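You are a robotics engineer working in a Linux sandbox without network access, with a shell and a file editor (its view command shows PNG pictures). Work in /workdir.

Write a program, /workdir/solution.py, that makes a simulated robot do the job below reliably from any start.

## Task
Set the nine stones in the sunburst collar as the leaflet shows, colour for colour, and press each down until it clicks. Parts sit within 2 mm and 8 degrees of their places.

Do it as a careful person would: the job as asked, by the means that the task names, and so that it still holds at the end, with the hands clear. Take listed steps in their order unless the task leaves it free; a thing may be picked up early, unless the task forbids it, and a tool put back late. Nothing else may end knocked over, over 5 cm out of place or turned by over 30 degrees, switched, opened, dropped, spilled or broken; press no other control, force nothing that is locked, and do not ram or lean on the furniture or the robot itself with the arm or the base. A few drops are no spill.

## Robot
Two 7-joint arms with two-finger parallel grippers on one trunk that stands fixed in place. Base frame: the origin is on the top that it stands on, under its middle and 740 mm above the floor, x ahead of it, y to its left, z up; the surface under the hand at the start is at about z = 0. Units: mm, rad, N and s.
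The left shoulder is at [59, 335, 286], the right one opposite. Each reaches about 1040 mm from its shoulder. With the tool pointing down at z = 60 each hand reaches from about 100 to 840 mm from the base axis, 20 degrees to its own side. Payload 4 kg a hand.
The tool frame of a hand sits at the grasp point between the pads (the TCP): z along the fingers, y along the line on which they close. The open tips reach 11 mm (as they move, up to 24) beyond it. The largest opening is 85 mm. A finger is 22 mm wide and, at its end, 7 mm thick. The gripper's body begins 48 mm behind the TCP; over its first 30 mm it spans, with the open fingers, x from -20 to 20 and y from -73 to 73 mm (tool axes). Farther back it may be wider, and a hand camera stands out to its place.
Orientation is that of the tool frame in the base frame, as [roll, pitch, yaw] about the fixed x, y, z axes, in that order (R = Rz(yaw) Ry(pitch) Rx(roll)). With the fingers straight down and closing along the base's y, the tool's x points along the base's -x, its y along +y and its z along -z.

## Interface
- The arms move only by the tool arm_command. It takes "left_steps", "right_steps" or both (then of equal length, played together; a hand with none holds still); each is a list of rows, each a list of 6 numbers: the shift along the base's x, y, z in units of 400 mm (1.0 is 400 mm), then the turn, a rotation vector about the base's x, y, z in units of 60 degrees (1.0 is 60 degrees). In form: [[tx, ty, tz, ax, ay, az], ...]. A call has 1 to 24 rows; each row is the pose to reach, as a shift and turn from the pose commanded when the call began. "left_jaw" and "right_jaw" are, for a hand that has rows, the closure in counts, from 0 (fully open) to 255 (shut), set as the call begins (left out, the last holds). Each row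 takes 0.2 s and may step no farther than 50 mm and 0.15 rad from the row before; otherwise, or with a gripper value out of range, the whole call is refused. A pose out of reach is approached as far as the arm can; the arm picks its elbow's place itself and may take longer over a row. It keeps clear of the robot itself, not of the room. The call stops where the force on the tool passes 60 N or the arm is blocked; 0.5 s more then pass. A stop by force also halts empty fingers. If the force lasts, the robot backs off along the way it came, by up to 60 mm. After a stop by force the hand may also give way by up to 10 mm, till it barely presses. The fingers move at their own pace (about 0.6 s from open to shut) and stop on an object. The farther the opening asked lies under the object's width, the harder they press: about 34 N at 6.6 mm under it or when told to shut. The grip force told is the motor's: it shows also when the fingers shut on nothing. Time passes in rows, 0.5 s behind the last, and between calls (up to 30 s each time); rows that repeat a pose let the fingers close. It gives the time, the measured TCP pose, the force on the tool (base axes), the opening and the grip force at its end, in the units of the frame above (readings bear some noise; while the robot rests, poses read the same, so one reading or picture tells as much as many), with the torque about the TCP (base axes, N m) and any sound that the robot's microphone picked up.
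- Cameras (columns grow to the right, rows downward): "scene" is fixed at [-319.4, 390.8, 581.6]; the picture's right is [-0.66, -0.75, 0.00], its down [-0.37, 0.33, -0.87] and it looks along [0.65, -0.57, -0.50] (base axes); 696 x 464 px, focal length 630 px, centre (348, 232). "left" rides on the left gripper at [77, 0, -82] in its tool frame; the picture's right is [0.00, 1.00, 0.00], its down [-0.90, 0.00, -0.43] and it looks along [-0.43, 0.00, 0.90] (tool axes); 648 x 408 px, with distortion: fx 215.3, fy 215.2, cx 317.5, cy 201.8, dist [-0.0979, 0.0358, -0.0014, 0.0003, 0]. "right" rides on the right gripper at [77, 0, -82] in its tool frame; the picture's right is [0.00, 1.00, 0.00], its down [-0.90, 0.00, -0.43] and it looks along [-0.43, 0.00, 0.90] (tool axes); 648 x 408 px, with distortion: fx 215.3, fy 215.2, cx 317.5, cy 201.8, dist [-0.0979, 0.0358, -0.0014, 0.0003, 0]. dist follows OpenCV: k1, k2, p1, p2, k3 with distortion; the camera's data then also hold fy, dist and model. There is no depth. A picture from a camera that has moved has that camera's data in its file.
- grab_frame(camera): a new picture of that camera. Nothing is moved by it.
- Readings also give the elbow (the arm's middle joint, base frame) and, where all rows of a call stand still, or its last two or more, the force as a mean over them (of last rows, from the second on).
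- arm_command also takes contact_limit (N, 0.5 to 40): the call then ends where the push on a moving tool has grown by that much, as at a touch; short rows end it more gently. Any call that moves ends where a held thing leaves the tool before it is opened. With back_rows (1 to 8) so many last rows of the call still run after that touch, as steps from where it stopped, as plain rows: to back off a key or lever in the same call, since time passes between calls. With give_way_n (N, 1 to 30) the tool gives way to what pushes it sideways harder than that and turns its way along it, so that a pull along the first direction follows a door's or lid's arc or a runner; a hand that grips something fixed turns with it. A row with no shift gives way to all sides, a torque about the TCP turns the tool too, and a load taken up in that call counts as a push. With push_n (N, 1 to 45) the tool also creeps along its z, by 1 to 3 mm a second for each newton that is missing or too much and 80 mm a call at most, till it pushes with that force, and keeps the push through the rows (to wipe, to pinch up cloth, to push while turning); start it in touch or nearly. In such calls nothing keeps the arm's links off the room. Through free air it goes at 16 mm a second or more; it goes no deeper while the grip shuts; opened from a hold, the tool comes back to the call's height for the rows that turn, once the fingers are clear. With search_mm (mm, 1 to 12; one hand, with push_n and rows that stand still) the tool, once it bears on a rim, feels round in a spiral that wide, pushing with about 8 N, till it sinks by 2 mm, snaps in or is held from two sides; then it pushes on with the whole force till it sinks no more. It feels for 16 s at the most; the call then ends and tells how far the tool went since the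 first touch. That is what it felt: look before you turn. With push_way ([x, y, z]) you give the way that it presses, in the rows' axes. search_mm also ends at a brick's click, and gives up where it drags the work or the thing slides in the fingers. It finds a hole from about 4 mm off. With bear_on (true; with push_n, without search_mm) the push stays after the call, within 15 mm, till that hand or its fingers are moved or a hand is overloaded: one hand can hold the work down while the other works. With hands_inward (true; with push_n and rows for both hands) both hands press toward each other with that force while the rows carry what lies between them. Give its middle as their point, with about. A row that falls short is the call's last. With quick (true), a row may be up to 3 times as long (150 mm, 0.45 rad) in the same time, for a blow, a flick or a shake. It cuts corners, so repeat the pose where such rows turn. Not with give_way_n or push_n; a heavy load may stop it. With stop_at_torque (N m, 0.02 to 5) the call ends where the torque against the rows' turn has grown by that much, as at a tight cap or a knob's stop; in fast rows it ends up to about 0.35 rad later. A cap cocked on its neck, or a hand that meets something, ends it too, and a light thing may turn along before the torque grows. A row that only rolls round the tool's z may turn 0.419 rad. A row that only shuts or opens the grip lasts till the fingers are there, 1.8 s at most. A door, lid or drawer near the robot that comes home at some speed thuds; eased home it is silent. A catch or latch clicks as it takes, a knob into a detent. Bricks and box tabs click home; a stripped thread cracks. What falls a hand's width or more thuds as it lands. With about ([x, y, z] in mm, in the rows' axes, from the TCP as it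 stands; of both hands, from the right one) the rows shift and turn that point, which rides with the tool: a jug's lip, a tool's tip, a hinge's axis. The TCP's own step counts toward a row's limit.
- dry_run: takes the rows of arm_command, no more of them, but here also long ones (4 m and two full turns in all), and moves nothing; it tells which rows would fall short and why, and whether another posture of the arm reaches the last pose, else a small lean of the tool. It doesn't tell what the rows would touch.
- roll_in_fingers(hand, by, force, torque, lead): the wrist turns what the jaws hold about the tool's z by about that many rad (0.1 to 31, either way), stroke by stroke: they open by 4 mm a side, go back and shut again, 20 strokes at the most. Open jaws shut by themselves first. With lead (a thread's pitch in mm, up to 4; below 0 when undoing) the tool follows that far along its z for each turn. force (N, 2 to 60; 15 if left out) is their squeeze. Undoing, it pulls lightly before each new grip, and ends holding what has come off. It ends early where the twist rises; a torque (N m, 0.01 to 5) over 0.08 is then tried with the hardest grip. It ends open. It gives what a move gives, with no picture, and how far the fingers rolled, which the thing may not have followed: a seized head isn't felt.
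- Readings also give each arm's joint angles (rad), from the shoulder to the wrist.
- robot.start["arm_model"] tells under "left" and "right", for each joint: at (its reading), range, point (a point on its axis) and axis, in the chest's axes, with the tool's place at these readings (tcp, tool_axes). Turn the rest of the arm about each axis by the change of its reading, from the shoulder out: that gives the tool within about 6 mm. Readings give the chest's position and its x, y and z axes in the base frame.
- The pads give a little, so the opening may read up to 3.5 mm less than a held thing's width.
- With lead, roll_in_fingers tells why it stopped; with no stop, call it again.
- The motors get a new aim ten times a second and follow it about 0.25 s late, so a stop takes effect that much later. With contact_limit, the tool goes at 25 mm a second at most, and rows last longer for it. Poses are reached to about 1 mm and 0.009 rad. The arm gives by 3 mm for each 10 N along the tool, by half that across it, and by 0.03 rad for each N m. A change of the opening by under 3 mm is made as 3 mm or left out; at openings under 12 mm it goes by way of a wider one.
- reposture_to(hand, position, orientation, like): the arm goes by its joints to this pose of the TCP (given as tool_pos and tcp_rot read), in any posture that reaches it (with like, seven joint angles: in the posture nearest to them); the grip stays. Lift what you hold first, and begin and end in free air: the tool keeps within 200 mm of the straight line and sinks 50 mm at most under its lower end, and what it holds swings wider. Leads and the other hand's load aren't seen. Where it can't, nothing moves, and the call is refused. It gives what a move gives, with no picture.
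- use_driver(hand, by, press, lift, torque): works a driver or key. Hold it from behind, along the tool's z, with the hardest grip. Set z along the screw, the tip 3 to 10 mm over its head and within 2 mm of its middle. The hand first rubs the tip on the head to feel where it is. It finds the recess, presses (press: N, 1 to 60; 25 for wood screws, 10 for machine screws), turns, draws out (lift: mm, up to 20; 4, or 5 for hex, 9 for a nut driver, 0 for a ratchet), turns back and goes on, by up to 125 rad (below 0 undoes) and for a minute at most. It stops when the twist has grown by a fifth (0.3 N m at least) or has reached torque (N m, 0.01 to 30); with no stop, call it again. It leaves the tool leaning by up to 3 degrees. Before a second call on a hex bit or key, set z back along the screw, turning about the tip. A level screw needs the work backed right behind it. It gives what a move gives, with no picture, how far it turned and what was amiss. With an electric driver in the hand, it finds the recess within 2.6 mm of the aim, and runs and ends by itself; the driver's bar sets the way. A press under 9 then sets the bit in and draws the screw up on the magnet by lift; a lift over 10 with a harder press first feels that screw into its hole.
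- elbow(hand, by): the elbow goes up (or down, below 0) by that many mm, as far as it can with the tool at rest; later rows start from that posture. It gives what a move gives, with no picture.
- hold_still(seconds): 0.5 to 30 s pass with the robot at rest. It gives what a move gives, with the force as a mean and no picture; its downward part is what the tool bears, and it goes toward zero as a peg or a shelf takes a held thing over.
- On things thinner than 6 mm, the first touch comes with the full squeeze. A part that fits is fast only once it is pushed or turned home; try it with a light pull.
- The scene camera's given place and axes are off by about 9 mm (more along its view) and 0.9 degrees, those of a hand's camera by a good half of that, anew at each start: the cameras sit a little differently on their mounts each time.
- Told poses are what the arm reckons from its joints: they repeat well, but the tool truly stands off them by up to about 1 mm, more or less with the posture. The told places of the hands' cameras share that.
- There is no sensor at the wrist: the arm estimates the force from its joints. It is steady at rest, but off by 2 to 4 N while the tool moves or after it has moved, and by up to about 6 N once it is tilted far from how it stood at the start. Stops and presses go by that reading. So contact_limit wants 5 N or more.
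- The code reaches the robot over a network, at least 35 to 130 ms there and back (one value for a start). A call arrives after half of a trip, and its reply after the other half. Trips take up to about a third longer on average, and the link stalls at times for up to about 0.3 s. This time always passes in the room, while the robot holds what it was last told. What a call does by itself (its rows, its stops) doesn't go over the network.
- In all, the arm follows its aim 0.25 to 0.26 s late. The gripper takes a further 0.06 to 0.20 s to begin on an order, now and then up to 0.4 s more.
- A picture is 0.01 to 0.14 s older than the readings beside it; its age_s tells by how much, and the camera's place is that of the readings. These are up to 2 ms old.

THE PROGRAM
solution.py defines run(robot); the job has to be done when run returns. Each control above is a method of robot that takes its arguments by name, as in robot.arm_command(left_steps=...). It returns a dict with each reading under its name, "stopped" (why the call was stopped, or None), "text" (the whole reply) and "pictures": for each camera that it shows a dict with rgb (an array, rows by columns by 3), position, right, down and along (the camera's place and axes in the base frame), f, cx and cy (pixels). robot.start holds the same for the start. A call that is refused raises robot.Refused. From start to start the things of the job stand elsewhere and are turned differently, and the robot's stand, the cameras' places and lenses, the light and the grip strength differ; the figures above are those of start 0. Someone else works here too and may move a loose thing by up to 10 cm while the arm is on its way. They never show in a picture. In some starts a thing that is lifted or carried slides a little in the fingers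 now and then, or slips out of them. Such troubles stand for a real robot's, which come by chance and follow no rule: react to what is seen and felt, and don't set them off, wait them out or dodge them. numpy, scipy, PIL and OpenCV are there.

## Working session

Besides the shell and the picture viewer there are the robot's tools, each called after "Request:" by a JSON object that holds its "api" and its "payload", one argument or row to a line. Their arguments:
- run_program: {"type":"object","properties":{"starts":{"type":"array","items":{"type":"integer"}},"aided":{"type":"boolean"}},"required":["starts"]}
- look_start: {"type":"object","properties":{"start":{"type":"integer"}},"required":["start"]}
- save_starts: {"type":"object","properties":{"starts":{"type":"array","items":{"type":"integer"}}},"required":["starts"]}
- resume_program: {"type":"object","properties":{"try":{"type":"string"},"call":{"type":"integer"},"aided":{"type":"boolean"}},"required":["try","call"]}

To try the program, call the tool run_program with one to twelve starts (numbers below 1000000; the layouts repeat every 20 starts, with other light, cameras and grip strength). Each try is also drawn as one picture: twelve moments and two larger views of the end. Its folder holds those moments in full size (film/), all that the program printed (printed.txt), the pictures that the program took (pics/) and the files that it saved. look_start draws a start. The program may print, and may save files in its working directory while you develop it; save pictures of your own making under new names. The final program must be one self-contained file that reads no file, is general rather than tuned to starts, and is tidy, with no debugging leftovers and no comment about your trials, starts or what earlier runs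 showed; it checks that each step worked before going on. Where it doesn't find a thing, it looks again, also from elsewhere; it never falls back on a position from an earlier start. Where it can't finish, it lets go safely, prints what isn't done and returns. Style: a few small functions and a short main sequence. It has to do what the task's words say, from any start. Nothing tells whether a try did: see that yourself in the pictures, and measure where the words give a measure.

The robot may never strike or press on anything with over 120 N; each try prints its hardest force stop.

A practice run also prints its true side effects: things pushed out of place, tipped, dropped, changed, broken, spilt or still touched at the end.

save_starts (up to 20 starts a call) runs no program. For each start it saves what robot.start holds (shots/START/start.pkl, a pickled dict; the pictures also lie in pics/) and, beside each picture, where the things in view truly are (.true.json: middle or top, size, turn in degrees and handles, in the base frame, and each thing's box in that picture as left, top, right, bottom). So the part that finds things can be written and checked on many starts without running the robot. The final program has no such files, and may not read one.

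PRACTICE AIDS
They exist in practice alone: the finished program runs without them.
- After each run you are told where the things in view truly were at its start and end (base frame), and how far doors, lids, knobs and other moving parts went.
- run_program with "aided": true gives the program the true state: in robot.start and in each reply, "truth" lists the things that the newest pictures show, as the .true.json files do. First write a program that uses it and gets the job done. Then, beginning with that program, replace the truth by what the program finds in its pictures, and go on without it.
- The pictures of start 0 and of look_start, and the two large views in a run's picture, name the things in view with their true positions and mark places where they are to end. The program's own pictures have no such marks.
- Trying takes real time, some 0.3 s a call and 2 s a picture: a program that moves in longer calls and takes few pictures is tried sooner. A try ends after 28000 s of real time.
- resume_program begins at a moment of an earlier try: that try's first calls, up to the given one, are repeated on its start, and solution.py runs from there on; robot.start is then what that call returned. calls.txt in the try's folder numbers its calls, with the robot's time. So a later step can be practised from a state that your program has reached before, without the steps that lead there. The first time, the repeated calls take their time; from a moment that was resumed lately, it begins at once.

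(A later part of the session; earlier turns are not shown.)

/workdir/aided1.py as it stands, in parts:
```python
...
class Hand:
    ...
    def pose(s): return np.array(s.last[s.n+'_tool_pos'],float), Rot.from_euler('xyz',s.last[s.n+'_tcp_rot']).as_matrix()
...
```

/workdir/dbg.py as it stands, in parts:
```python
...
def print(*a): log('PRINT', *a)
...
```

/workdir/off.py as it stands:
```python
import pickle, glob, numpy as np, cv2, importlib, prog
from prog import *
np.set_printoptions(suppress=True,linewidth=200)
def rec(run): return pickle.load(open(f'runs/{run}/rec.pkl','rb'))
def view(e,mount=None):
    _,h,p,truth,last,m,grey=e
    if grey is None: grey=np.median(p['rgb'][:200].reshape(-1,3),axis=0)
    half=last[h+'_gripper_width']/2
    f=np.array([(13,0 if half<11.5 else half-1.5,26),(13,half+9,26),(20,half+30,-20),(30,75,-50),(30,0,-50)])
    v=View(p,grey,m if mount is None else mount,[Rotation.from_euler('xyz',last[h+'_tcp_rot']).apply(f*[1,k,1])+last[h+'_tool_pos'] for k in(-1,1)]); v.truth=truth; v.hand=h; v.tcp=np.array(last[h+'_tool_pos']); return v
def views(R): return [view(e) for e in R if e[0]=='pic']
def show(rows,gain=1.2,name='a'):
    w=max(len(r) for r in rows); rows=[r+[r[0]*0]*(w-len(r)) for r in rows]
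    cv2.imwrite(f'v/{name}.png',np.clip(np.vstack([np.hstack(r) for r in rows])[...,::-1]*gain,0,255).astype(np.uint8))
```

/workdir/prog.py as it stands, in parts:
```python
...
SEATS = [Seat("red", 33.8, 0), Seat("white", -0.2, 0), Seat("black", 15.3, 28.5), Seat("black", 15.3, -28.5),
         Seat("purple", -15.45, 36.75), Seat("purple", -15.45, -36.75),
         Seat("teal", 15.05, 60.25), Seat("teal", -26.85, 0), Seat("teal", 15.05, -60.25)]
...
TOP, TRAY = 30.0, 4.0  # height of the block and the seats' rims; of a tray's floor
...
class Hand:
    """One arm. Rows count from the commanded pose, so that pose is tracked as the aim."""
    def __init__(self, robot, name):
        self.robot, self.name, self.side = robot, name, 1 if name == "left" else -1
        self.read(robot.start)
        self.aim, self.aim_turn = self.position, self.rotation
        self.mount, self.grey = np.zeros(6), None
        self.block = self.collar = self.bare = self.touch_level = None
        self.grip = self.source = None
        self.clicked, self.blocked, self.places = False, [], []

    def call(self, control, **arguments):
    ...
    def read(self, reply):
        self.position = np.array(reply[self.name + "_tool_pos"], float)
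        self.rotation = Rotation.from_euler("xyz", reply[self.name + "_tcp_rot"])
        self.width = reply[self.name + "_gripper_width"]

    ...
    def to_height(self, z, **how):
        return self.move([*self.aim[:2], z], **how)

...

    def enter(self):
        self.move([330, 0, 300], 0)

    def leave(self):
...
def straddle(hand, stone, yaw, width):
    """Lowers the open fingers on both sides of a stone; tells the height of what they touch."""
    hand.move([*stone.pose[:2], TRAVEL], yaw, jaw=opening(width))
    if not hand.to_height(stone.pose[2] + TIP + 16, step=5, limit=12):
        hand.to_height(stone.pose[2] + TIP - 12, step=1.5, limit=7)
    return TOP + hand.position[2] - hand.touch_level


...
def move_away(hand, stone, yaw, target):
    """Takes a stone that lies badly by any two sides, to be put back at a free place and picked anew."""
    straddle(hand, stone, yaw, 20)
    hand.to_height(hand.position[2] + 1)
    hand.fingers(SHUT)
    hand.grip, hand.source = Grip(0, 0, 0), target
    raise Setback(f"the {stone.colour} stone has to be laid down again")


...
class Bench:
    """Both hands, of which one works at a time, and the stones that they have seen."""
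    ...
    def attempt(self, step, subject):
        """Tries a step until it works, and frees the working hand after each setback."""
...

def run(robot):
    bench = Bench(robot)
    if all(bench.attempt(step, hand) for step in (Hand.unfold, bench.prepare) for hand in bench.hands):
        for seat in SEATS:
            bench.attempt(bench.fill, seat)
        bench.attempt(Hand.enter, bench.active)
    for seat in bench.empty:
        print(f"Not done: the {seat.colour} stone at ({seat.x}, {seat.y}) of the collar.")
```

```bash
cd /workdir && for s in 82 85 87 88; do echo == $s; grep -E "^PRINT|find_stray|press_top|^# pick" runs/019_start$s/log.txt | sed -E 's/\(view.*\) -> / -> /' | cut -c1-130 | head -24; done; python - <<'E'
from off import *
for s in (82,85,87,88):
    out=[]
    for v in views(rec(f'019_start{s}')):
        out+= [(t['name'][:2],t['tilt']) for t in v.truth or [] if t['name'].endswith('stone') and t['tilt']>10]
    print(s,list(dict.fromkeys(out))[:8])
E
```

```text
== 82
# pick (right (red [359.52 124.12 4.00 11.88]) 11.88) -> ([360.70 125.00 3.30 -8.51] 0.14 -0.78 4.40)
# pick (right (white [260.79 143.95 4.00 18.16]) 18.16) -> ([262.90 145.00 3.50 18.43] 0.36 -0.15 4.40)
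PRINT Setback: the white stone has slipped
# find_stray  -> (white [310.58 -38.38 28.00 -1.45])
PRINT Setback: the white stone has to be laid down again
# find_stray  -> None
# press_top (right (white -0.20 0) (7 30)) -> -0.40
# pick (right (white [261.71 144.40 4.00 23.68]) 23.68) -> ([265.60 145.50 3.80 19.17] 0.22 0.43 4.10)
# press_top (right (white -0.20 0) (30 40)) -> 8.30
PRINT Setback: the white stone doesn't click
# find_stray  -> None
# press_top (right (white -0.20 0) (7 30)) -> 8.10
PRINT Setback: the white stone has to be laid down again
# find_stray  -> None
# press_top (right (white -0.20 0) (7 30)) -> -0.50
# pick (right (white [263.65 145.03 4.00 17.44]) 17.44) -> ([266.40 146.30 3.80 19.00] 0.40 -0.19 4.00)
# press_top (right (white -0.20 0) (30 40)) -> 8.10
PRINT Setback: the white stone doesn't click
# find_stray  -> (white [307.81 -56.40 28.00 0.73])
PRINT Setback: the white stone has to be laid down again
# find_stray  -> None
# press_top (right (white -0.20 0) (7 30)) -> -0.40
# pick (right (white [263.17 145.24 4.00 17.92]) 17.92) -> ([266.30 145.90 3.80 17.97] -0.25 0.41 4.10)
# press_top (right (white -0.20 0) (30 40)) -> 8.00
== 85
# pick (right (red [283.83 168.02 4.00 -0.59]) -0.59) -> ([284.10 168.90 3.20 14.70] 0.54 -28.85 5.10)
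# pick (right (white [184.61 149.78 4.00 41.56]) 41.56) -> ([185.90 150.90 3.50 40.31] 0.14 -0.07 4.70)
PRINT Setback: the white stone has slipped
# find_stray  -> None
# press_top (right (white -0.20 0) (7 30)) -> -0.50
# pick SETBACK the white stone isn't between the fingers
PRINT Setback: the white stone isn't between the fingers
# pick (right (white [276.50 176.07 4.00 -30.12]) 59.88) -> ([279.00 178.20 3.50 54.98] 0.06 -88.70 4.90)
# press_top (right (white -0.20 0) (30 40)) -> 9.80
PRINT Setback: the white stone doesn't click
# find_stray  -> (white [312.84 -4.76 28.00 0.94])
# press_top (right (white -0.20 0) (7 30)) -> 9.80
PRINT Setback: the white stone has to be laid down again
# find_stray  -> None
# press_top (right (white -0.20 0) (7 30)) -> -0.70
# pick (right (white [276.33 175.94 4.00 -28.10]) 61.90) -> ([279.00 178.10 3.60 54.29] 0.29 -87.66 4.30)
# press_top (right (white -0.20 0) (30 40)) -> 9.70
PRINT Setback: the white stone doesn't click
# find_stray  -> (white [311.73 -6.70 28.00 -36.47])
# press_top (right (white -0.20 0) (7 30)) -> 9.90
PRINT Setback: the white stone has to be laid down again
# find_stray  -> (white [285.48 -5.14 28.00 -0.25])
PRINT Setback: the white stone has to be laid down again
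# find_stray  -> (white [285.50 -5.51 28.00 37.43])
== 87
# pick (right (red [233.09 92.36 4.00 5.45]) 5.45) -> ([234.20 91.50 3.30 5.99] 0.23 -1.08 4.90)
# pick (right (white [132.81 91.60 4.00 26.49]) 26.49) -> ([134.00 91.00 3.50 28.40] 0.48 -1.13 4.40)
# press_top (right (white -0.20 0) (30 40)) -> 8.10
# pick (left (black [192.83 -245.91 4.00 -9.58]) -9.58) -> ([193.90 -245.20 3.60 -10.29] -0.43 -0.37 4.30)
# pick (left (black [288.19 -276.25 4.00 44.93]) 44.93) -> ([287.80 -275.30 3.70 -43.41] 0.60 -0.34 4.70)
# pick (left (purple [241.95 -260.16 4.00 2.33]) 2.33) -> ([242.50 -260.20 3.90 5.82] -0.09 0.10 4.50)
# pick (right (purple [184.15 141.75 4.00 -6.23]) -6.23) -> ([184.90 141.60 3.50 -3.99] 0.56 0.07 4.30)
# pick (right (teal [133.88 143.03 4.00 28.62]) 28.62) -> ([134.90 142.70 3.50 21.18] 0.63 0.38 4.60)
PRINT Setback: the teal stone has slipped
# find_stray (view29 view12 [261.13 -54.76 30.00 -0.045] teal ((red 33.80 0) (white -0.20 0) (black 15.30 28.50) (black 15. -> (te
PRINT Setback: the teal stone has to be laid down again
# find_stray (view30 view12 [261.13 -54.76 30.00 -0.045] teal ((red 33.80 0) (white -0.20 0) (black 15.30 28.50) (black 15. -> (te
PRINT Setback: the teal stone has to be laid down again
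# find_stray (view31 view12 [261.13 -54.76 30.00 -0.045] teal ((red 33.80 0) (white -0.20 0) (black 15.30 28.50) (black 15. -> (te
PRINT Setback: the teal stone has to be laid down again
# find_stray (view32 view12 [261.13 -54.76 30.00 -0.045] teal ((red 33.80 0) (white -0.20 0) (black 15.30 28.50) (black 15. -> Non
# press_top (right (teal 15.05 60.25) (7 30)) -> -0.60
# pick (left (teal [208.70 -199.41 4.00 -35.64]) -35.64) -> ([209.60 -199.40 3.60 -33.78] 0.17 -0.60 4.40)
# pick (left (teal [255.15 -209.16 4.00 12.74]) 12.74) -> ([258.30 -212.80 3.60 11.89] 0.06 -0.71 5.00)
# pick SETBACK the teal stone isn't between the fingers
PRINT Setback: the teal stone isn't between the fingers
# pick SETBACK the teal stone has to be laid down again
PRINT Setback: the teal stone has to be laid down again
# find_stray (view42 view12 [261.13 -54.76 30.00 -0.045] teal ((red 33.80 0) (white -0.20 0) (black 15.30 28.50) (black 15. -> Non
== 88
# pick (right (red [359.62 136.63 4.00 -2.10]) -2.10) -> ([359.90 136.70 3.40 2.10] -0.14 -1.69 4.40)
# pick (right (white [259.10 143.87 4.00 22.36]) 22.36) -> ([259.50 144.30 3.70 26.39] -0.14 0.36 4.30)
PRINT Setback: the white stone has slipped
# find_stray  -> None
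# press_top (right (white -0.20 0) (7 30)) -> -0.50
# pick SETBACK the white stone isn't where it was seen
PRINT Setback: the white stone isn't where it was seen
# pick SETBACK the white stone isn't where it was seen
PRINT Setback: the white stone isn't where it was seen
# pick (right (white [293.38 217.18 4.00 -10.75]) -10.75) -> ([295.10 216.00 4.00 -12.87] 0.26 0.19 5.20)
# press_top (right (white -0.20 0) (30 40)) -> 10.00
PRINT Setback: the white stone doesn't click
# find_stray  -> None
# press_top (right (white -0.20 0) (7 30)) -> 9.80
PRINT Setback: the white stone has to be laid down again
# find_stray  -> None
# press_top (right (white -0.20 0) (7 30)) -> -0.60
# pick (right (white [294.00 215.80 4.00 -11.08]) -11.08) -> ([296.90 214.20 4.00 -14.53] -0.37 -0.75 4.90)
# press_top (right (white -0.20 0) (30 40)) -> 9.90
PRINT Setback: the white stone doesn't click
# find_stray  -> None
# press_top (right (white -0.20 0) (7 30)) -> 9.80
PRINT Setback: the white stone has to be laid down again
# find_stray  -> None
82 [('sq', 148), ('sq', 151), ('sq', 180), ('sq', 178), ('sq', 174)]
85 [('sq', 90), ('sq', 91), ('sq', 89)]
87 [('dr', 95), ('dr', 107), ('dr', 90), ('dr', 122), ('dr', 121)]
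88 [('sq', 90)]
```

```bash
cd /workdir && python - <<'E'
from off import *
for s in (82,85):
    R=rec(f'019_start{s}'); prev=None
    for v in views(R):
        c=[t for t in v.truth or [] if t['name']=='sunburst collar']
        if c:
            cur=(np.round(c[0]['centre']).tolist(),c[0]['tilt'])
            if cur!=prev: print(s,'pic',v.picture['n'],cur)
            prev=cur
E
for s in 82 85; do echo; grep -E -B1 "move_away SETBACK|^[0-9]+ pic" runs/019_start$s/log.txt | grep -E "pic|255$" | cut -c1-75 | awk '/pic/{printf "%s ",$3; next}{print "\n" $0}' | head -24; done
```

```text
82 pic 0 ([311.0, -55.0, 27.0], 0)
82 pic 24 ([311.0, -54.0, 27.0], 0)
82 pic 29 ([311.0, -55.0, 27.0], 0)
82 pic 30 ([310.0, -55.0, 27.0], 0)
82 pic 34 ([311.0, -55.0, 27.0], 0)
82 pic 35 ([266.0, 147.0, 16.0], 6)
85 pic 0 ([311.0, -5.0, 27.0], 0)
85 pic 16 ([312.0, -5.0, 27.0], 0)
85 pic 24 ([311.0, -5.0, 27.0], 0)
85 pic 30 ([277.0, 178.0, 16.0], 5)

0 1 2 3 4 5 6 7 8 9 10 11 12 13 14 15 16 17 18 
98 r t 136.9 [310.2, -38.1, 54.8] yaw -1.1 w 13.9 43.2 F [-0.2, -0.1, 0.1] 
19 20 21 22 23 24 
158 r t 217.6 [310.9, -55.0, 54.3] yaw 0.2 w 13.9 43.7 F [-0.1, -0.3, 1.2] 
25 26 27 28 29 
207 r t 287.0 [309.2, -56.3, 55.4] yaw -89.2 w 13.9 43.6 F [1.1, -0.2, 2.1]
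30 31 32 33 34 
264 r t 369.0 [310.3, -54.8, 50.9] yaw -29.8 w 20.9 43.6 F [0.3, -0.8, 0.2]
35 
278 r t 388.0 [278.8, -54.3, 55.3] yaw 12.3 w 0.0 35.5 F [-0.9, -1.4, -0.1]
36 
289 r t 400.2 [282.9, -55.1, 53.1] yaw -16.6 w 0.0 35.6 F [-0.3, -0.7, 0.3]
37 
300 r t 414.4 [283.0, -55.2, 55.2] yaw 44.8 w 0.0 35.4 F [-0.5, -0.3, 1.3] 
38 
311 r t 428.6 [278.4, -53.7, 55.3] yaw -78.9 w 0.0 35.8 F [-1.3, -1.5, 0.6]
39 
322 r t 443.3 [279.9, -61.2, 55.3] yaw 72.9 w 0.0 35.2 F [-1.2, -0.8, 0.2] 
40 
333 r t 457.5 [283.3, -54.3, 55.3] yaw -53.4 w 0.0 35.3 F [0.5, -1.5, 0.2] 
41 
344 r t 470.1 [282.1, -53.6, 55.5] yaw -20.5 w 0.0 35.2 F [0.3, -0.1, 2.6] 
42 
355 r t 482.1 [280.6, -54.2, 54.2] yaw 9.5 w 0.0 35.7 F [0.4, -1.1, 2.0]  2

0 1 2 3 4 5 6 7 8 9 10 11 12 13 14 15 16 17 18 19 20 21 22 23 24 
155 r t 201.7 [312.9, -4.6, 54.1] yaw 0.9 w 13.9 41.1 F [1.4, -2.5, 1.6]  2
25 26 27 28 29 
212 r t 277.0 [311.9, -5.9, 51.1] yaw -36.4 w 20.8 40.8 F [2.0, -2.4, 1.6] 
30 
226 r t 298.0 [285.3, -5.0, 48.8] yaw -0.0 w 0.0 29.9 F [2.6, -1.6, 0.7]  2
31 
237 r t 309.9 [285.6, -5.2, 55.2] yaw 37.1 w 0.0 32.9 F [2.2, -2.3, -1.0]  
32 
248 r t 323.6 [285.7, -7.2, 55.0] yaw -88.8 w 0.0 32.9 F [1.9, -2.0, 0.6]  
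33 
259 r t 337.7 [284.6, -6.9, 55.4] yaw -53.4 w 0.0 32.5 F [0.2, -0.7, 1.4]  
34 
270 r t 350.6 [284.0, -8.2, 48.7] yaw -0.1 w 0.0 32.6 F [2.0, -1.0, 0.2]  2
35 
281 r t 363.4 [284.5, -5.9, 55.3] yaw 78.8 w 0.0 32.8 F [2.5, -0.9, -0.3]  
36 
292 r t 377.2 [285.1, -5.6, 55.6] yaw -33.3 w 0.0 32.9 F [3.1, -2.5, 2.0]  
37 
303 r t 389.0 [284.0, -4.3, 55.3] yaw -25.2 w 0.0 32.9 F [3.0, -2.0, 0.4]  
38 
314 r t 400.5 [286.3, -5.2, 55.6] yaw 47.8 w 0.0 33.1 F [2.2, -0.7, -0.7]  
39 
325 r t 412.9 [285.3, -5.5, 48.9] yaw 7.0 w 0.0 32.9 F [2.7, -1.1, 0.8]  25
```

```bash
cd /workdir && cp prog.py prog_v2.py && python - <<'E'
s=open('prog.py').read()
s=s.replace('''    straddle(hand, stone, yaw, 20)
    hand.to_height(hand.position[2] + 1)
''','''    straddle(hand, stone, yaw, 20)
    lowest = hand.touch_level + stone.pose[2] - TOP + 3.5  # any lower, the fingers could take a seat's rim
    hand.to_height(max(hand.position[2] + 1, lowest))
''')
s=s[:s.index('def run(robot):')]+'''def run(robot):
    bench = Bench(robot)
    steps = [(step, hand) for step in (Hand.unfold, bench.prepare) for hand in bench.hands]
    for step, subject in steps + [(bench.fill, seat) for seat in SEATS]:
        if not bench.attempt(step, subject):
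            break
    if bench.active:
        bench.attempt(Hand.enter, bench.active)
    for seat in bench.empty:
        print(f"Not done: the {seat.colour} stone at ({seat.x}, {seat.y}) of the collar.")
'''
s=s.replace('''        self.grip = self.source = None
        self.clicked, self.blocked, self.places = False, [], []
''','''        self.grip = self.source = None  # how the stone in work is held, and where it came from
        self.places, self.blocked = [], []  # poses of all grips tried, and of those that failed
        self.clicked = False
''')
s=s.replace('''    def enter(self):
        self.move''','''    def enter(self):
        """Goes high over the middle of the table."""
        self.move''')
open('prog.py','w').write(s)
E
awk 'length>120{print FILENAME": "FNR}' prog.py; python -m pyflakes prog.py 2>&1 | head; wc -l prog.py; cp prog.py solution.py
```

```text
python3.13: No module named pyflakes
713 prog.py
```

Request:
{"api": "run_program", "payload": {
  "starts": [100,101,102,103,104,105,106,107,108,109,110,111]
}}

```text
start 100: the program ran to its end; ended at 340 s after 229 calls; force stops 0; side effects: none; picture: runs/020_start100/film.png
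truly, at the start (base frame, mm): round stone middle [365.0, 140.0, 10.0], turned -96.0 degrees; square stone middle [296.0, -271.0, 10.0], turned -115.0 degrees; square stone middle [272.0, 104.0, 10.0], turned -39.0 degrees; square stone middle [196.0, -275.0, 10.0], turned -79.0 degrees; drop stone middle [195.0, -226.0, 10.0], turned -104.0 degrees; drop stone middle [302.0, 169.0, 10.0], turned -73.0 degrees; drop stone middle [245.0, -221.0, 10.0], turned -59.0 degrees; drop stone middle [247.0, -272.0, 10.0], turned -64.0 degrees; drop stone middle [255.0, 152.0, 10.0], turned -48.0 degrees; collar leaflet middle [590.0, -22.0, 133.0], turned -80.0 degrees; spare stone middle [297.0, -220.0, 10.0], turned -68.0 degrees; spare stone middle [319.0, 122.0, 10.0], turned -84.0 degrees; sunburst collar middle [311.0, -55.0, 27.0], turned -90.0 degrees; stone tray middle [310.0, 145.0, 5.0], turned -69.0 degrees; spare bead middle [365.0, -381.0, 11.0], turned -90.0 degrees; stone tray middle [245.0, -248.0, 5.0], turned -88.0 degrees
truly, at the end (base frame, mm): round stone middle [345.0, -56.0, 33.0], turned -91.0 degrees; square stone middle [326.0, -84.0, 33.0], turned -89.0 degrees; square stone middle [311.0, -56.0, 33.0], turned -1.0 degrees; square stone middle [326.0, -27.0, 33.0], turned 0.0 degrees; drop stone middle [284.0, -56.0, 33.0], turned -90.0 degrees; drop stone middle [296.0, -92.0, 33.0], turned -89.0 degrees; drop stone middle [326.0, -116.0, 33.0], turned -91.0 degrees; drop stone middle [296.0, -19.0, 33.0], turned -91.0 degrees; drop stone middle [326.0, 4.0, 33.0], turned -91.0 degrees; charm bar middle [310.0, -542.0, 94.0], turned -90.0 degrees; sunburst collar middle [311.0, -56.0, 27.0], turned -90.0 degrees; barrel bead middle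 [265.0, -429.0, 10.0], turned -90.0 degrees; spare stone middle [319.0, 122.0, 10.0], turned -84.0 degrees; spare bead middle [315.0, -429.0, 10.0], turned -90.0 degrees; drum bead middle [265.0, -381.0, 12.0], turned -90.0 degrees; bead tray middle [315.0, -405.0, 5.0], turned -90.0 degrees

start 101: the program ran to its end; ended at 437 s after 296 calls; force stops 0; side effects: none; picture: runs/020_start101/film.png
truly, at the start (base frame, mm): round stone middle [271.0, 194.0, 10.0], turned -127.0 degrees; square stone middle [235.0, -169.0, 10.0], turned -129.0 degrees; square stone middle [173.0, 211.0, 10.0], turned -70.0 degrees; square stone middle [137.0, -149.0, 10.0], turned -93.0 degrees; drop stone middle [148.0, -101.0, 10.0], turned -118.0 degrees; drop stone middle [232.0, 251.0, 10.0], turned -104.0 degrees; drop stone middle [197.0, -108.0, 10.0], turned -73.0 degrees; drop stone middle [187.0, -158.0, 10.0], turned -78.0 degrees; drop stone middle [183.0, 261.0, 10.0], turned -79.0 degrees; collar leaflet middle [521.0, 37.0, 133.0], turned -94.0 degrees; sunburst collar middle [261.0, 45.0, 27.0], turned -90.0 degrees; spare stone middle [248.0, -119.0, 10.0], turned -82.0 degrees; stone tray middle [191.0, -134.0, 5.0], turned -102.0 degrees; spare stone middle [222.0, 202.0, 10.0], turned -115.0 degrees; spare bead middle [315.0, -281.0, 11.0], turned -90.0 degrees; stone tray middle [226.0, 227.0, 5.0], turned -100.0 degrees
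truly, at the end (base frame, mm): round stone middle [294.0, 45.0, 33.0], turned -123.0 degrees; square stone middle [276.0, 17.0, 33.0], turned -91.0 degrees; square stone middle [260.0, 46.0, 33.0], turned -91.0 degrees; square stone middle [276.0, 74.0, 33.0], turned -91.0 degrees; drop stone middle [234.0, 46.0, 33.0], turned -89.0 degrees; drop stone middle [245.0, 9.0, 33.0], turned -89.0 degrees; drop stone middle [275.0, -15.0, 33.0], turned -92.0 degrees; drop stone middle [246.0, 83.0, 33.0], turned -92.0 degrees; drop stone middle [277.0, 106.0, 33.0], turned -91.0 degrees; charm bar middle [260.0, -442.0, 94.0], turned -90.0 degrees; sunburst collar middle [261.0, 46.0, 27.0], turned -91.0 degrees; collar leaflet middle [521.0, 37.0, 133.0], turned -94.0 degrees; barrel bead middle [265.0, -551.0, 10.0], turned -90.0 degrees; spare stone middle [248.0, -119.0, 10.0], turned -82.0 degrees; bead tray middle [265.0, -575.0, 5.0], turned -90.0 degrees; charm leaflet middle [509.0, -440.0, 133.0], turned -90.0 degrees
Setback: the teal stone doesn't find its seat

start 102: the program ran to its end; ended at 332 s after 224 calls; force stops 0; side effects: none; picture: runs/020_start102/film.png
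truly, at the start (base frame, mm): round stone middle [360.0, 125.0, 10.0], turned -129.0 degrees; square stone middle [382.0, -262.0, 10.0], turned -106.0 degrees; square stone middle [263.0, 145.0, 10.0], turned -72.0 degrees; square stone middle [283.0, -281.0, 10.0], turned -70.0 degrees; drop stone middle [275.0, -232.0, 10.0], turned -95.0 degrees; drop stone middle [323.0, 183.0, 10.0], turned -106.0 degrees; drop stone middle [324.0, -221.0, 10.0], turned -51.0 degrees; drop stone middle [333.0, -270.0, 10.0], turned -55.0 degrees; drop stone middle [274.0, 195.0, 10.0], turned -81.0 degrees; collar leaflet middle [572.0, 38.0, 133.0], turned -94.0 degrees; spare stone middle [312.0, 135.0, 10.0], turned -117.0 degrees; stone tray middle [317.0, 159.0, 5.0], turned -102.0 degrees; spare stone middle [375.0, -211.0, 10.0], turned -59.0 degrees; sunburst collar middle [311.0, -55.0, 27.0], turned -90.0 degrees; stone tray middle [328.0, -247.0, 5.0], turned -79.0 degrees; spare bead middle [365.0, -381.0, 11.0], turned -90.0 degrees
truly, at the end (base frame, mm): round stone middle [344.0, -55.0, 33.0], turned -122.0 degrees; square stone middle [326.0, -84.0, 33.0], turned -91.0 degrees; square stone middle [310.0, -55.0, 33.0], turned -90.0 degrees; square stone middle [326.0, -27.0, 33.0], turned -91.0 degrees; drop stone middle [284.0, -55.0, 33.0], turned -91.0 degrees; drop stone middle [295.0, -92.0, 33.0], turned -92.0 degrees; drop stone middle [325.0, -115.0, 33.0], turned -89.0 degrees; drop stone middle [296.0, -18.0, 33.0], turned -91.0 degrees; drop stone middle [326.0, 5.0, 33.0], turned -89.0 degrees; charm bar middle [310.0, -542.0, 94.0], turned -90.0 degrees; sunburst collar middle [311.0, -55.0, 27.0], turned -90.0 degrees; barrel bead middle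 [265.0, -429.0, 10.0], turned -90.0 degrees; spare bead middle [315.0, -429.0, 10.0], turned -90.0 degrees; spare stone middle [312.0, 135.0, 10.0], turned -117.0 degrees; collar leaflet middle [572.0, 38.0, 133.0], turned -94.0 degrees; drum bead middle [265.0, -381.0, 12.0], turned -90.0 degrees

start 103: the program ran to its end; ended at 418 s after 302 calls; force stops 0; side effects: none; picture: runs/020_start103/film.png
truly, at the start (base frame, mm): round stone middle [360.0, 166.0, 10.0], turned -108.0 degrees; square stone middle [405.0, -231.0, 10.0], turned -116.0 degrees; square stone middle [262.0, 149.0, 10.0], turned -50.0 degrees; square stone middle [305.0, -233.0, 10.0], turned -80.0 degrees; drop stone middle [305.0, -183.0, 10.0], turned -105.0 degrees; drop stone middle [304.0, 206.0, 10.0], turned -84.0 degrees; drop stone middle [355.0, -180.0, 10.0], turned -61.0 degrees; drop stone middle [356.0, -230.0, 10.0], turned -65.0 degrees; drop stone middle [254.0, 199.0, 10.0], turned -60.0 degrees; collar leaflet middle [590.0, 90.0, 133.0], turned -99.0 degrees; spare stone middle [311.0, 157.0, 10.0], turned -95.0 degrees; stone tray middle [307.0, 182.0, 5.0], turned -80.0 degrees; sunburst collar middle [311.0, -5.0, 27.0], turned -90.0 degrees; spare stone middle [407.0, -180.0, 10.0], turned -69.0 degrees; stone tray middle [355.0, -207.0, 5.0], turned -89.0 degrees; spare bead middle [365.0, -331.0, 11.0], turned -90.0 degrees
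truly, at the end (base frame, mm): round stone middle [345.0, -6.0, 33.0], turned -120.0 degrees; square stone middle [327.0, 23.0, 33.0], turned -90.0 degrees; square stone middle [311.0, -6.0, 33.0], turned -90.0 degrees; square stone middle [326.0, -34.0, 33.0], turned -1.0 degrees; drop stone middle [284.0, -6.0, 33.0], turned -90.0 degrees; drop stone middle [296.0, -42.0, 33.0], turned -91.0 degrees; drop stone middle [326.0, -66.0, 33.0], turned -90.0 degrees; drop stone middle [296.0, 31.0, 33.0], turned -91.0 degrees; drop stone middle [326.0, 54.0, 33.0], turned -91.0 degrees; charm bar middle [310.0, -492.0, 94.0], turned -90.0 degrees; sunburst collar middle [311.0, -6.0, 27.0], turned -90.0 degrees; barrel bead middle [265.0, -379.0, 10.0], turned -90.0 degrees; loop nut middle [265.0, -601.0, 17.0], turned -65.0 degrees; spare bead middle [315.0, -379.0, 10.0], turned -90.0 degrees; spare stone middle [311.0, 158.0, 10.0], turned -95.0 degrees; barrel bead middle [315.0, -601.0, 10.0], turned -90.0 degrees
Setback: the black stone isn't between the fingers
Setback: the purple stone isn't where it was seen

start 104: the program ran to its end; ended at 339 s after 232 calls; force stops 0; side effects: none; picture: runs/020_start104/film.png
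truly, at the start (base frame, mm): round stone middle [324.0, 127.0, 10.0], turned -118.0 degrees; square stone middle [297.0, -265.0, 10.0], turned -111.0 degrees; square stone middle [224.0, 128.0, 10.0], turned -60.0 degrees; square stone middle [198.0, -276.0, 10.0], turned -74.0 degrees; drop stone middle [194.0, -227.0, 10.0], turned -99.0 degrees; drop stone middle [276.0, 177.0, 10.0], turned -94.0 degrees; drop stone middle [243.0, -219.0, 10.0], turned -55.0 degrees; drop stone middle [249.0, -269.0, 10.0], turned -60.0 degrees; drop stone middle [226.0, 179.0, 10.0], turned -70.0 degrees; collar leaflet middle [521.0, 60.0, 133.0], turned -91.0 degrees; spare stone middle [295.0, -213.0, 10.0], turned -64.0 degrees; spare bead middle [315.0, -381.0, 11.0], turned -90.0 degrees; charm leaflet middle [509.0, -540.0, 133.0], turned -90.0 degrees; stone tray middle [245.0, -245.0, 5.0], turned -84.0 degrees; ring bead middle [315.0, -429.0, 8.0], turned -90.0 degrees; ribbed bead middle [265.0, -381.0, 8.0], turned -90.0 degrees
truly, at the end (base frame, mm): round stone middle [294.0, -55.0, 33.0], turned -120.0 degrees; square stone middle [276.0, -84.0, 33.0], turned -90.0 degrees; square stone middle [260.0, -56.0, 33.0], turned -90.0 degrees; square stone middle [276.0, -27.0, 33.0], turned 0.0 degrees; drop stone middle [234.0, -56.0, 33.0], turned -90.0 degrees; drop stone middle [245.0, -92.0, 33.0], turned -90.0 degrees; drop stone middle [276.0, -116.0, 33.0], turned -91.0 degrees; drop stone middle [245.0, -19.0, 33.0], turned -91.0 degrees; drop stone middle [276.0, 5.0, 33.0], turned -89.0 degrees; charm bar middle [260.0, -542.0, 94.0], turned -90.0 degrees; sunburst collar middle [261.0, -56.0, 27.0], turned -90.0 degrees; collar leaflet middle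 [521.0, 60.0, 133.0], turned -91.0 degrees; spare bead middle [265.0, -429.0, 10.0], turned -90.0 degrees; barrel bead middle [215.0, -429.0, 10.0], turned -90.0 degrees; ring bead middle [315.0, -429.0, 8.0], turned -90.0 degrees; spare stone middle [274.0, 128.0, 10.0], turned -105.0 degrees

start 105: the program ran to its end; ended at 339 s after 230 calls; force stops 0; side effects: none; picture: runs/020_start105/film.png
truly, at the start (base frame, mm): round stone middle [284.0, 169.0, 10.0], turned -107.0 degrees; square stone middle [412.0, -201.0, 10.0], turned -113.0 degrees; square stone middle [185.0, 151.0, 10.0], turned -50.0 degrees; square stone middle [313.0, -208.0, 10.0], turned -77.0 degrees; drop stone middle [311.0, -159.0, 10.0], turned -102.0 degrees; drop stone middle [227.0, 209.0, 10.0], turned -84.0 degrees; drop stone middle [360.0, -153.0, 10.0], turned -58.0 degrees; drop stone middle [363.0, -203.0, 10.0], turned -62.0 degrees; drop stone middle [177.0, 202.0, 10.0], turned -59.0 degrees; spare stone middle [412.0, -150.0, 10.0], turned -66.0 degrees; stone tray middle [361.0, -179.0, 5.0], turned -86.0 degrees; collar leaflet middle [604.0, 41.0, 133.0], turned -90.0 degrees; sunburst collar middle [311.0, -5.0, 27.0], turned -90.0 degrees; spare bead middle [365.0, -331.0, 11.0], turned -90.0 degrees; ribbed bead middle [315.0, -331.0, 8.0], turned -90.0 degrees; spare stone middle [234.0, 160.0, 10.0], turned -95.0 degrees
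truly, at the end (base frame, mm): round stone middle [344.0, -5.0, 33.0], turned -88.0 degrees; square stone middle [326.0, -34.0, 33.0], turned -90.0 degrees; square stone middle [310.0, -5.0, 33.0], turned -89.0 degrees; square stone middle [326.0, 23.0, 33.0], turned -89.0 degrees; drop stone middle [284.0, -6.0, 33.0], turned -91.0 degrees; drop stone middle [296.0, -42.0, 33.0], turned -89.0 degrees; drop stone middle [327.0, -65.0, 33.0], turned -90.0 degrees; drop stone middle [295.0, 31.0, 33.0], turned -90.0 degrees; drop stone middle [325.0, 55.0, 33.0], turned -90.0 degrees; charm bar middle [310.0, -492.0, 94.0], turned -90.0 degrees; sunburst collar middle [311.0, -5.0, 27.0], turned -89.0 degrees; barrel bead middle [265.0, -379.0, 10.0], turned -90.0 degrees; loop nut middle [265.0, -601.0, 17.0], turned -65.0 degrees; spare bead middle [315.0, -379.0, 10.0], turned -90.0 degrees; barrel bead middle [315.0, -601.0, 10.0], turned -90.0 degrees; spare stone middle [413.0, -151.0, 10.0], turned -66.0 degrees

start 106: the program ran to its end; ended at 473 s after 306 calls; force stops 0; side effects: none; picture: runs/020_start106/film.png
truly, at the start (base frame, mm): round stone middle [364.0, 201.0, 10.0], turned -104.0 degrees; square stone middle [364.0, -214.0, 10.0], turned -118.0 degrees; square stone middle [267.0, 178.0, 10.0], turned -46.0 degrees; square stone middle [264.0, -213.0, 10.0], turned -82.0 degrees; drop stone middle [266.0, -164.0, 10.0], turned -107.0 degrees; drop stone middle [305.0, 238.0, 10.0], turned -80.0 degrees; drop stone middle [316.0, -162.0, 10.0], turned -62.0 degrees; drop stone middle [315.0, -212.0, 10.0], turned -67.0 degrees; drop stone middle [256.0, 228.0, 10.0], turned -56.0 degrees; collar leaflet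 middle [580.0, -42.0, 133.0], turned -87.0 degrees; spare stone middle [368.0, -163.0, 10.0], turned -71.0 degrees; stone tray middle [314.0, -189.0, 5.0], turned -91.0 degrees; sunburst collar middle [311.0, -5.0, 27.0], turned -90.0 degrees; spare stone middle [316.0, 190.0, 10.0], turned -91.0 degrees; stone tray middle [310.0, 214.0, 5.0], turned -76.0 degrees; spare bead middle [365.0, -331.0, 11.0], turned -90.0 degrees
truly, at the end (base frame, mm): round stone middle [345.0, -5.0, 33.0], turned -91.0 degrees; square stone middle [327.0, -33.0, 33.0], turned -90.0 degrees; square stone middle [311.0, -5.0, 33.0], turned -90.0 degrees; square stone middle [327.0, 24.0, 33.0], turned -90.0 degrees; drop stone middle [327.0, 55.0, 33.0], turned -90.0 degrees; drop stone middle [296.0, -42.0, 33.0], turned -89.0 degrees; drop stone middle [285.0, -5.0, 33.0], turned -90.0 degrees; drop stone middle [296.0, 32.0, 33.0], turned -90.0 degrees; drop stone middle [327.0, -65.0, 33.0], turned -90.0 degrees; sunburst collar middle [312.0, -5.0, 27.0], turned -90.0 degrees; collar leaflet middle [580.0, -42.0, 133.0], turned -87.0 degrees; spare stone middle [368.0, -164.0, 10.0], turned -71.0 degrees; spare stone middle [316.0, 192.0, 10.0], turned -91.0 degrees; stone tray middle [315.0, -190.0, 5.0], turned -91.0 degrees; polishing cloth middle [209.0, 653.0, 16.0], its own corners [[124.0, 687.0, 1.0], [104.0, 605.0, 2.0], [274.0, 655.0, 1.0], [245.0, 778.0, 1.0]], 32% lying open; stone tray middle [311.0, 216.0, 5.0], turned -76.0 degrees
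Setback: the teal stone doesn't find its seat
Setback: the teal stone isn't between the fingers

start 107: the program ran to its end; ended at 381 s after 243 calls; force stops 0; side effects: none; picture: runs/020_start107/film.png
truly, at the start (base frame, mm): round stone middle [234.0, 92.0, 10.0], turned -117.0 degrees; square stone middle [289.0, -275.0, 10.0], turned -135.0 degrees; square stone middle [134.0, 91.0, 10.0], turned -59.0 degrees; square stone middle [194.0, -244.0, 10.0], turned -99.0 degrees; drop stone middle [210.0, -198.0, 10.0], turned -124.0 degrees; drop stone middle [184.0, 141.0, 10.0], turned -93.0 degrees; drop stone middle [258.0, -211.0, 10.0], turned -80.0 degrees; drop stone middle [243.0, -259.0, 10.0], turned -84.0 degrees; drop stone middle [134.0, 142.0, 10.0], turned -69.0 degrees; charm leaflet middle [509.0, -540.0, 133.0], turned -90.0 degrees; collar leaflet middle [498.0, -91.0, 133.0], turned -90.0 degrees; spare bead middle [315.0, -381.0, 11.0], turned -90.0 degrees; ring bead middle [315.0, -429.0, 8.0], turned -90.0 degrees; spare stone middle [308.0, -228.0, 10.0], turned -88.0 degrees; ribbed bead middle [265.0, -381.0, 8.0], turned -90.0 degrees; spare bead middle [265.0, -429.0, 10.0], turned -90.0 degrees
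truly, at the end (base frame, mm): round stone middle [294.0, -55.0, 33.0], turned -120.0 degrees; square stone middle [276.0, -84.0, 33.0], turned -180.0 degrees; square stone middle [260.0, -55.0, 33.0], turned -90.0 degrees; square stone middle [276.0, -27.0, 33.0], turned -89.0 degrees; drop stone middle [276.0, 5.0, 33.0], turned -90.0 degrees; drop stone middle [245.0, -18.0, 33.0], turned -88.0 degrees; drop stone middle [234.0, -55.0, 33.0], turned -90.0 degrees; drop stone middle [245.0, -92.0, 33.0], turned -91.0 degrees; drop stone middle [276.0, -115.0, 33.0], turned -90.0 degrees; collar leaflet middle [498.0, -91.0, 133.0], turned -90.0 degrees; sunburst collar middle [260.0, -55.0, 27.0], turned -90.0 degrees; spare stone middle [184.0, 92.0, 10.0], turned -104.0 degrees; polishing cloth middle [159.0, 603.0, 16.0], its own corners [[74.0, 637.0, 1.0], [54.0, 555.0, 2.0], [224.0, 605.0, 1.0], [195.0, 728.0, 1.0]], 32% lying open; stone tray middle [183.0, 117.0, 5.0], turned -89.0 degrees; spare stone middle [309.0, -230.0, 10.0], turned -88.0 degrees; stone tray middle [250.0, -239.0, 5.0], turned -108.0 degrees
Setback: the purple stone isn't between the fingers

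start 108: the program ran to its end; ended at 331 s after 230 calls; force stops 0; side effects: none; picture: runs/020_start108/film.png
truly, at the start (base frame, mm): round stone middle [358.0, 138.0, 10.0], turned -121.0 degrees; square stone middle [306.0, -201.0, 10.0], turned -114.0 degrees; square stone middle [258.0, 145.0, 10.0], turned -64.0 degrees; square stone middle [206.0, -206.0, 10.0], turned -78.0 degrees; drop stone middle [205.0, -156.0, 10.0], turned -103.0 degrees; drop stone middle [312.0, 191.0, 10.0], turned -98.0 degrees; drop stone middle [255.0, -152.0, 10.0], turned -59.0 degrees; drop stone middle [257.0, -202.0, 10.0], turned -63.0 degrees; drop stone middle [262.0, 196.0, 10.0], turned -73.0 degrees; collar leaflet middle [540.0, 56.0, 133.0], turned -93.0 degrees; spare stone middle [308.0, 141.0, 10.0], turned -109.0 degrees; stone tray middle [309.0, 166.0, 5.0], turned -94.0 degrees; spare stone middle [307.0, -150.0, 10.0], turned -67.0 degrees; sunburst collar middle [261.0, -5.0, 27.0], turned -90.0 degrees; stone tray middle [255.0, -178.0, 5.0], turned -87.0 degrees; spare bead middle [315.0, -331.0, 11.0], turned -90.0 degrees
truly, at the end (base frame, mm): round stone middle [294.0, -5.0, 33.0], turned -119.0 degrees; square stone middle [276.0, -34.0, 33.0], turned -88.0 degrees; square stone middle [260.0, -6.0, 33.0], turned -91.0 degrees; square stone middle [276.0, 23.0, 33.0], turned -88.0 degrees; drop stone middle [234.0, -6.0, 33.0], turned -90.0 degrees; drop stone middle [246.0, -43.0, 33.0], turned -88.0 degrees; drop stone middle [277.0, -66.0, 33.0], turned -90.0 degrees; drop stone middle [245.0, 31.0, 33.0], turned -91.0 degrees; drop stone middle [275.0, 55.0, 33.0], turned -89.0 degrees; charm bar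 middle [260.0, -492.0, 94.0], turned -90.0 degrees; sunburst collar middle [261.0, -6.0, 27.0], turned -89.0 degrees; collar leaflet middle [540.0, 56.0, 133.0], turned -93.0 degrees; spare stone middle [308.0, 142.0, 10.0], turned -109.0 degrees; spare bead middle [265.0, -379.0, 10.0], turned -90.0 degrees; spare stone middle [307.0, -151.0, 10.0], turned -67.0 degrees; barrel bead middle [215.0, -379.0, 10.0], turned -90.0 degrees

start 109: the program ran to its end; ended at 499 s after 360 calls; force stops 0; side effects: none; picture: runs/020_start109/film.png
truly, at the start (base frame, mm): round stone middle [295.0, 123.0, 10.0], turned -142.0 degrees; square stone middle [249.0, -249.0, 10.0], turned -120.0 degrees; square stone middle [204.0, 165.0, 10.0], turned -85.0 degrees; square stone middle [149.0, -244.0, 10.0], turned -84.0 degrees; drop stone middle [153.0, -195.0, 10.0], turned -109.0 degrees; drop stone middle [271.0, 189.0, 10.0], turned -119.0 degrees; drop stone middle [202.0, -195.0, 10.0], turned -64.0 degrees; drop stone middle [200.0, -245.0, 10.0], turned -69.0 degrees; drop stone middle [226.0, 211.0, 10.0], turned -94.0 degrees; collar leaflet middle [511.0, -75.0, 133.0], turned -94.0 degrees; stone tray middle [260.0, 167.0, 5.0], turned -115.0 degrees; spare stone middle [249.0, 144.0, 10.0], turned -130.0 degrees; sunburst collar middle [261.0, -55.0, 27.0], turned -90.0 degrees; spare stone middle [254.0, -198.0, 10.0], turned -73.0 degrees; stone tray middle [200.0, -221.0, 5.0], turned -93.0 degrees; spare bead middle [315.0, -381.0, 11.0], turned -90.0 degrees
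truly, at the end (base frame, mm): round stone middle [295.0, -56.0, 33.0], turned -151.0 degrees; square stone middle [276.0, -84.0, 33.0], turned -91.0 degrees; square stone middle [261.0, -55.0, 33.0], turned -91.0 degrees; square stone middle [276.0, -27.0, 33.0], turned -1.0 degrees; drop stone middle [234.0, -55.0, 33.0], turned -92.0 degrees; drop stone middle [245.0, -92.0, 33.0], turned -92.0 degrees; drop stone middle [275.0, -115.0, 33.0], turned -89.0 degrees; drop stone middle [246.0, -18.0, 33.0], turned -91.0 degrees; drop stone middle [277.0, 5.0, 33.0], turned -90.0 degrees; charm bar middle [260.0, -542.0, 94.0], turned -90.0 degrees; sunburst collar middle [261.0, -55.0, 27.0], turned -91.0 degrees; collar leaflet middle [511.0, -75.0, 133.0], turned -94.0 degrees; spare bead middle [265.0, -429.0, 10.0], turned -90.0 degrees; barrel bead middle [215.0, -429.0, 10.0], turned -90.0 degrees; ring bead middle [315.0, -429.0, 8.0], turned -90.0 degrees; bead tray middle [265.0, -405.0, 5.0], turned -90.0 degrees
Setback: the teal stone doesn't find its seat
Setback: the teal stone isn't where it was seen

start 110: the program ran to its end; ended at 510 s after 354 calls; force stops 0; side effects: none; picture: runs/020_start110/film.png
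truly, at the start (base frame, mm): round stone middle [315.0, 254.0, 10.0], turned -106.0 degrees; square stone middle [374.0, -165.0, 10.0], turned -115.0 degrees; square stone middle [217.0, 234.0, 10.0], turned -48.0 degrees; square stone middle [274.0, -168.0, 10.0], turned -79.0 degrees; drop stone middle [273.0, -119.0, 10.0], turned -104.0 degrees; drop stone middle [257.0, 293.0, 10.0], turned -82.0 degrees; drop stone middle [323.0, -115.0, 10.0], turned -60.0 degrees; drop stone middle [324.0, -166.0, 10.0], turned -64.0 degrees; drop stone middle [208.0, 285.0, 10.0], turned -58.0 degrees; collar leaflet middle [565.0, 25.0, 133.0], turned -80.0 degrees; sunburst collar middle [311.0, 45.0, 27.0], turned -90.0 degrees; spare stone middle [375.0, -114.0, 10.0], turned -68.0 degrees; stone tray middle [323.0, -142.0, 5.0], turned -88.0 degrees; spare stone middle [266.0, 244.0, 10.0], turned -93.0 degrees; spare bead middle [365.0, -281.0, 11.0], turned -90.0 degrees; ribbed bead middle [315.0, -281.0, 8.0], turned -90.0 degrees
truly, at the end (base frame, mm): round stone middle [345.0, 44.0, 33.0], turned -90.0 degrees; square stone middle [326.0, 16.0, 33.0], turned -91.0 degrees; square stone middle [311.0, 44.0, 33.0], turned -89.0 degrees; square stone middle [326.0, 73.0, 33.0], turned -91.0 degrees; drop stone middle [284.0, 45.0, 33.0], turned -90.0 degrees; drop stone middle [295.0, 8.0, 33.0], turned -88.0 degrees; drop stone middle [326.0, -16.0, 33.0], turned -89.0 degrees; drop stone middle [295.0, 81.0, 33.0], turned -91.0 degrees; drop stone middle [326.0, 105.0, 33.0], turned -90.0 degrees; charm bar middle [310.0, -442.0, 94.0], turned -90.0 degrees; sunburst collar middle [311.0, 44.0, 27.0], turned -90.0 degrees; collar leaflet middle [565.0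, 25.0, 133.0], turned -80.0 degrees; spare stone middle [376.0, -116.0, 10.0], turned -68.0 degrees; barrel bead middle [315.0, -551.0, 10.0], turned -90.0 degrees; stone tray middle [323.0, -143.0, 5.0], turned -88.0 degrees; bead tray middle [315.0, -575.0, 5.0], turned -90.0 degrees
Setback: the purple stone doesn't find its seat
Setback: the teal stone doesn't find its seat

start 111: the program ran to its end; ended at 323 s after 224 calls; force stops 0; side effects: none; picture: runs/020_start111/film.png
truly, at the start (base frame, mm): round stone middle [289.0, 168.0, 10.0], turned -85.0 degrees; square stone middle [382.0, -211.0, 10.0], turned -110.0 degrees; square stone middle [204.0, 115.0, 10.0], turned -28.0 degrees; square stone middle [282.0, -223.0, 10.0], turned -74.0 degrees; drop stone middle [278.0, -174.0, 10.0], turned -99.0 degrees; drop stone middle [221.0, 185.0, 10.0], turned -62.0 degrees; drop stone middle [327.0, -166.0, 10.0], turned -55.0 degrees; drop stone middle [333.0, -216.0, 10.0], turned -59.0 degrees; drop stone middle [178.0, 159.0, 10.0], turned -37.0 degrees; collar leaflet middle [546.0, 51.0, 133.0], turned -93.0 degrees; sunburst collar middle [311.0, -5.0, 27.0], turned -90.0 degrees; spare stone middle [379.0, -160.0, 10.0], turned -63.0 degrees; stone tray middle [329.0, -192.0, 5.0], turned -83.0 degrees; spare stone middle [246.0, 142.0, 10.0], turned -73.0 degrees; stone tray middle [233.0, 163.0, 5.0], turned -58.0 degrees; spare bead middle [365.0, -331.0, 11.0], turned -90.0 degrees
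truly, at the end (base frame, mm): round stone middle [344.0, -5.0, 33.0], turned -89.0 degrees; square stone middle [326.0, -34.0, 33.0], turned -88.0 degrees; square stone middle [310.0, -6.0, 33.0], turned 2.0 degrees; square stone middle [325.0, 23.0, 33.0], turned -88.0 degrees; drop stone middle [284.0, -6.0, 33.0], turned -90.0 degrees; drop stone middle [296.0, -43.0, 33.0], turned -92.0 degrees; drop stone middle [327.0, -66.0, 33.0], turned -91.0 degrees; drop stone middle [295.0, 31.0, 33.0], turned -90.0 degrees; drop stone middle [325.0, 55.0, 33.0], turned -89.0 degrees; charm bar middle [310.0, -492.0, 94.0], turned -90.0 degrees; sunburst collar middle [311.0, -6.0, 27.0], turned -89.0 degrees; collar leaflet middle [546.0, 51.0, 133.0], turned -93.0 degrees; barrel bead middle [265.0, -379.0, 10.0], turned -90.0 degrees; loop nut middle [265.0, -601.0, 17.0], turned -65.0 degrees; spare bead middle [315.0, -379.0, 10.0], turned -90.0 degrees; spare stone middle [246.0, 142.0, 10.0], turned -73.0 degrees
```

```bash
cd /workdir && ls runs/020_start109/film runs/020_start109/pics | tr '\n' ' ' | cut -c1-1500; echo; sed -n 1,3p runs/020_start109/calls.txt | cut -c1-200; python - <<'E'
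import cv2,glob,numpy as np
ims=[]
for s in range(100,112):
    im=cv2.imread(f'runs/020_start{s}/film.png'); ims.append(im.shape)
print(set(ims))
E
```

```text
runs/020_start109/film: 00_0s.png 01_25s.png 02_53s.png 03_79s.png 04_103s.png 05_129s.png 06_170s.png 07_213s.png 08_264s.png 09_330s.png 10_410s.png 11_499s.png  runs/020_start109/pics: 000_left.json 000_left.png 000_right.json 000_right.png 000_scene.json 000_scene.png 009_left.json 009_left.png 012_left.json 012_left.png 014_left.json 014_left.png 017_left.json 017_left.png 019_left.json 019_left.png 021_left.json 021_left.png 027_left.json 027_left.png 034_right.json 034_right.png 037_right.json 037_right.png 039_right.json 039_right.png 042_right.json 042_right.png 044_right.json 044_right.png 046_right.json 046_right.png 052_right.json 052_right.png 056_right.json 056_right.png 078_right.json 078_right.png 121_right.json 121_right.png 132_right.json 132_right.png 161_left.json 161_left.png 172_left.json 172_left.png 192_left.json 192_left.png 202_left.json 202_left.png 212_left.json 212_left.png 222_left.json 222_left.png 235_right.json 235_right.png 245_right.json 245_right.png 255_right.json 255_right.png 264_right.json 264_right.png 278_left.json 278_left.png 287_left.json 287_left.png 297_left.json 297_left.png 301_left.json 301_left.png 312_left.json 312_left.png 361_left.json 361_left.png 367_left.json 367_left.png 370_left.json 370_left.png 384_left.json 384_left.png 387_left.json 387_left.png 397_left.json 397_left.png 

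1 1.6 s arm_command
2 4.3 s reposture_to
3 5.5 s arm_command
{(1000, 1280, 3)}
```

```bash
cd /workdir && cat > ends.py <<'E'
import cv2,glob,sys,numpy as np
from ana import runs
rows=[];row=[]
for d in sorted(glob.glob(f'runs/{sys.argv[1]}_start*'),key=lambda s:int(s.split('start')[1])):
    im=cv2.imread(sorted(glob.glob(d+'/film/*.png'))[-1]); f=im.astype(float)
    m=((f[...,0]>1.35*f[...,2])&(f[...,0]>1.25*f[...,1])&(f[...,0]>40)).astype(np.uint8); m[:im.shape[0]//4]=0
    m=cv2.morphologyEx(m,cv2.MORPH_CLOSE,np.ones((15,15)))
    n,l,st,c=cv2.connectedComponentsWithStats(m); k=1+st[1:,4].argmax(); x,y=st[k,0]+st[k,2]//2,st[k,1]+st[k,3]//2
    t=cv2.resize(im[y-42:y+38,x-53:x+53],(318,240),interpolation=cv2.INTER_CUBIC); cv2.putText(t,d.split('start')[1],(4,16),0,.55,(0,255,255),1); row.append(t)
    if len(row)==4: rows.append(np.hstack(row)); row=[]
if row: rows.append(np.hstack(row+[row[0]*0]*(4-len(row))))
cv2.imwrite('v/ends.png',np.vstack(rows)); print(im.shape)
E
python ends.py 020; python - <<'E'
import cv2,numpy as np
P='/workdir/runs/020_start109/pics/'
ims=[cv2.resize(cv2.imread(P+n+'_left.png'),(486,306)) for n in ('361','367','370','384')]
cv2.imwrite('/workdir/v/a.png',np.vstack([np.hstack(ims[:2]),np.hstack(ims[2:])]))
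E
```

```text
(400, 640, 3)
```

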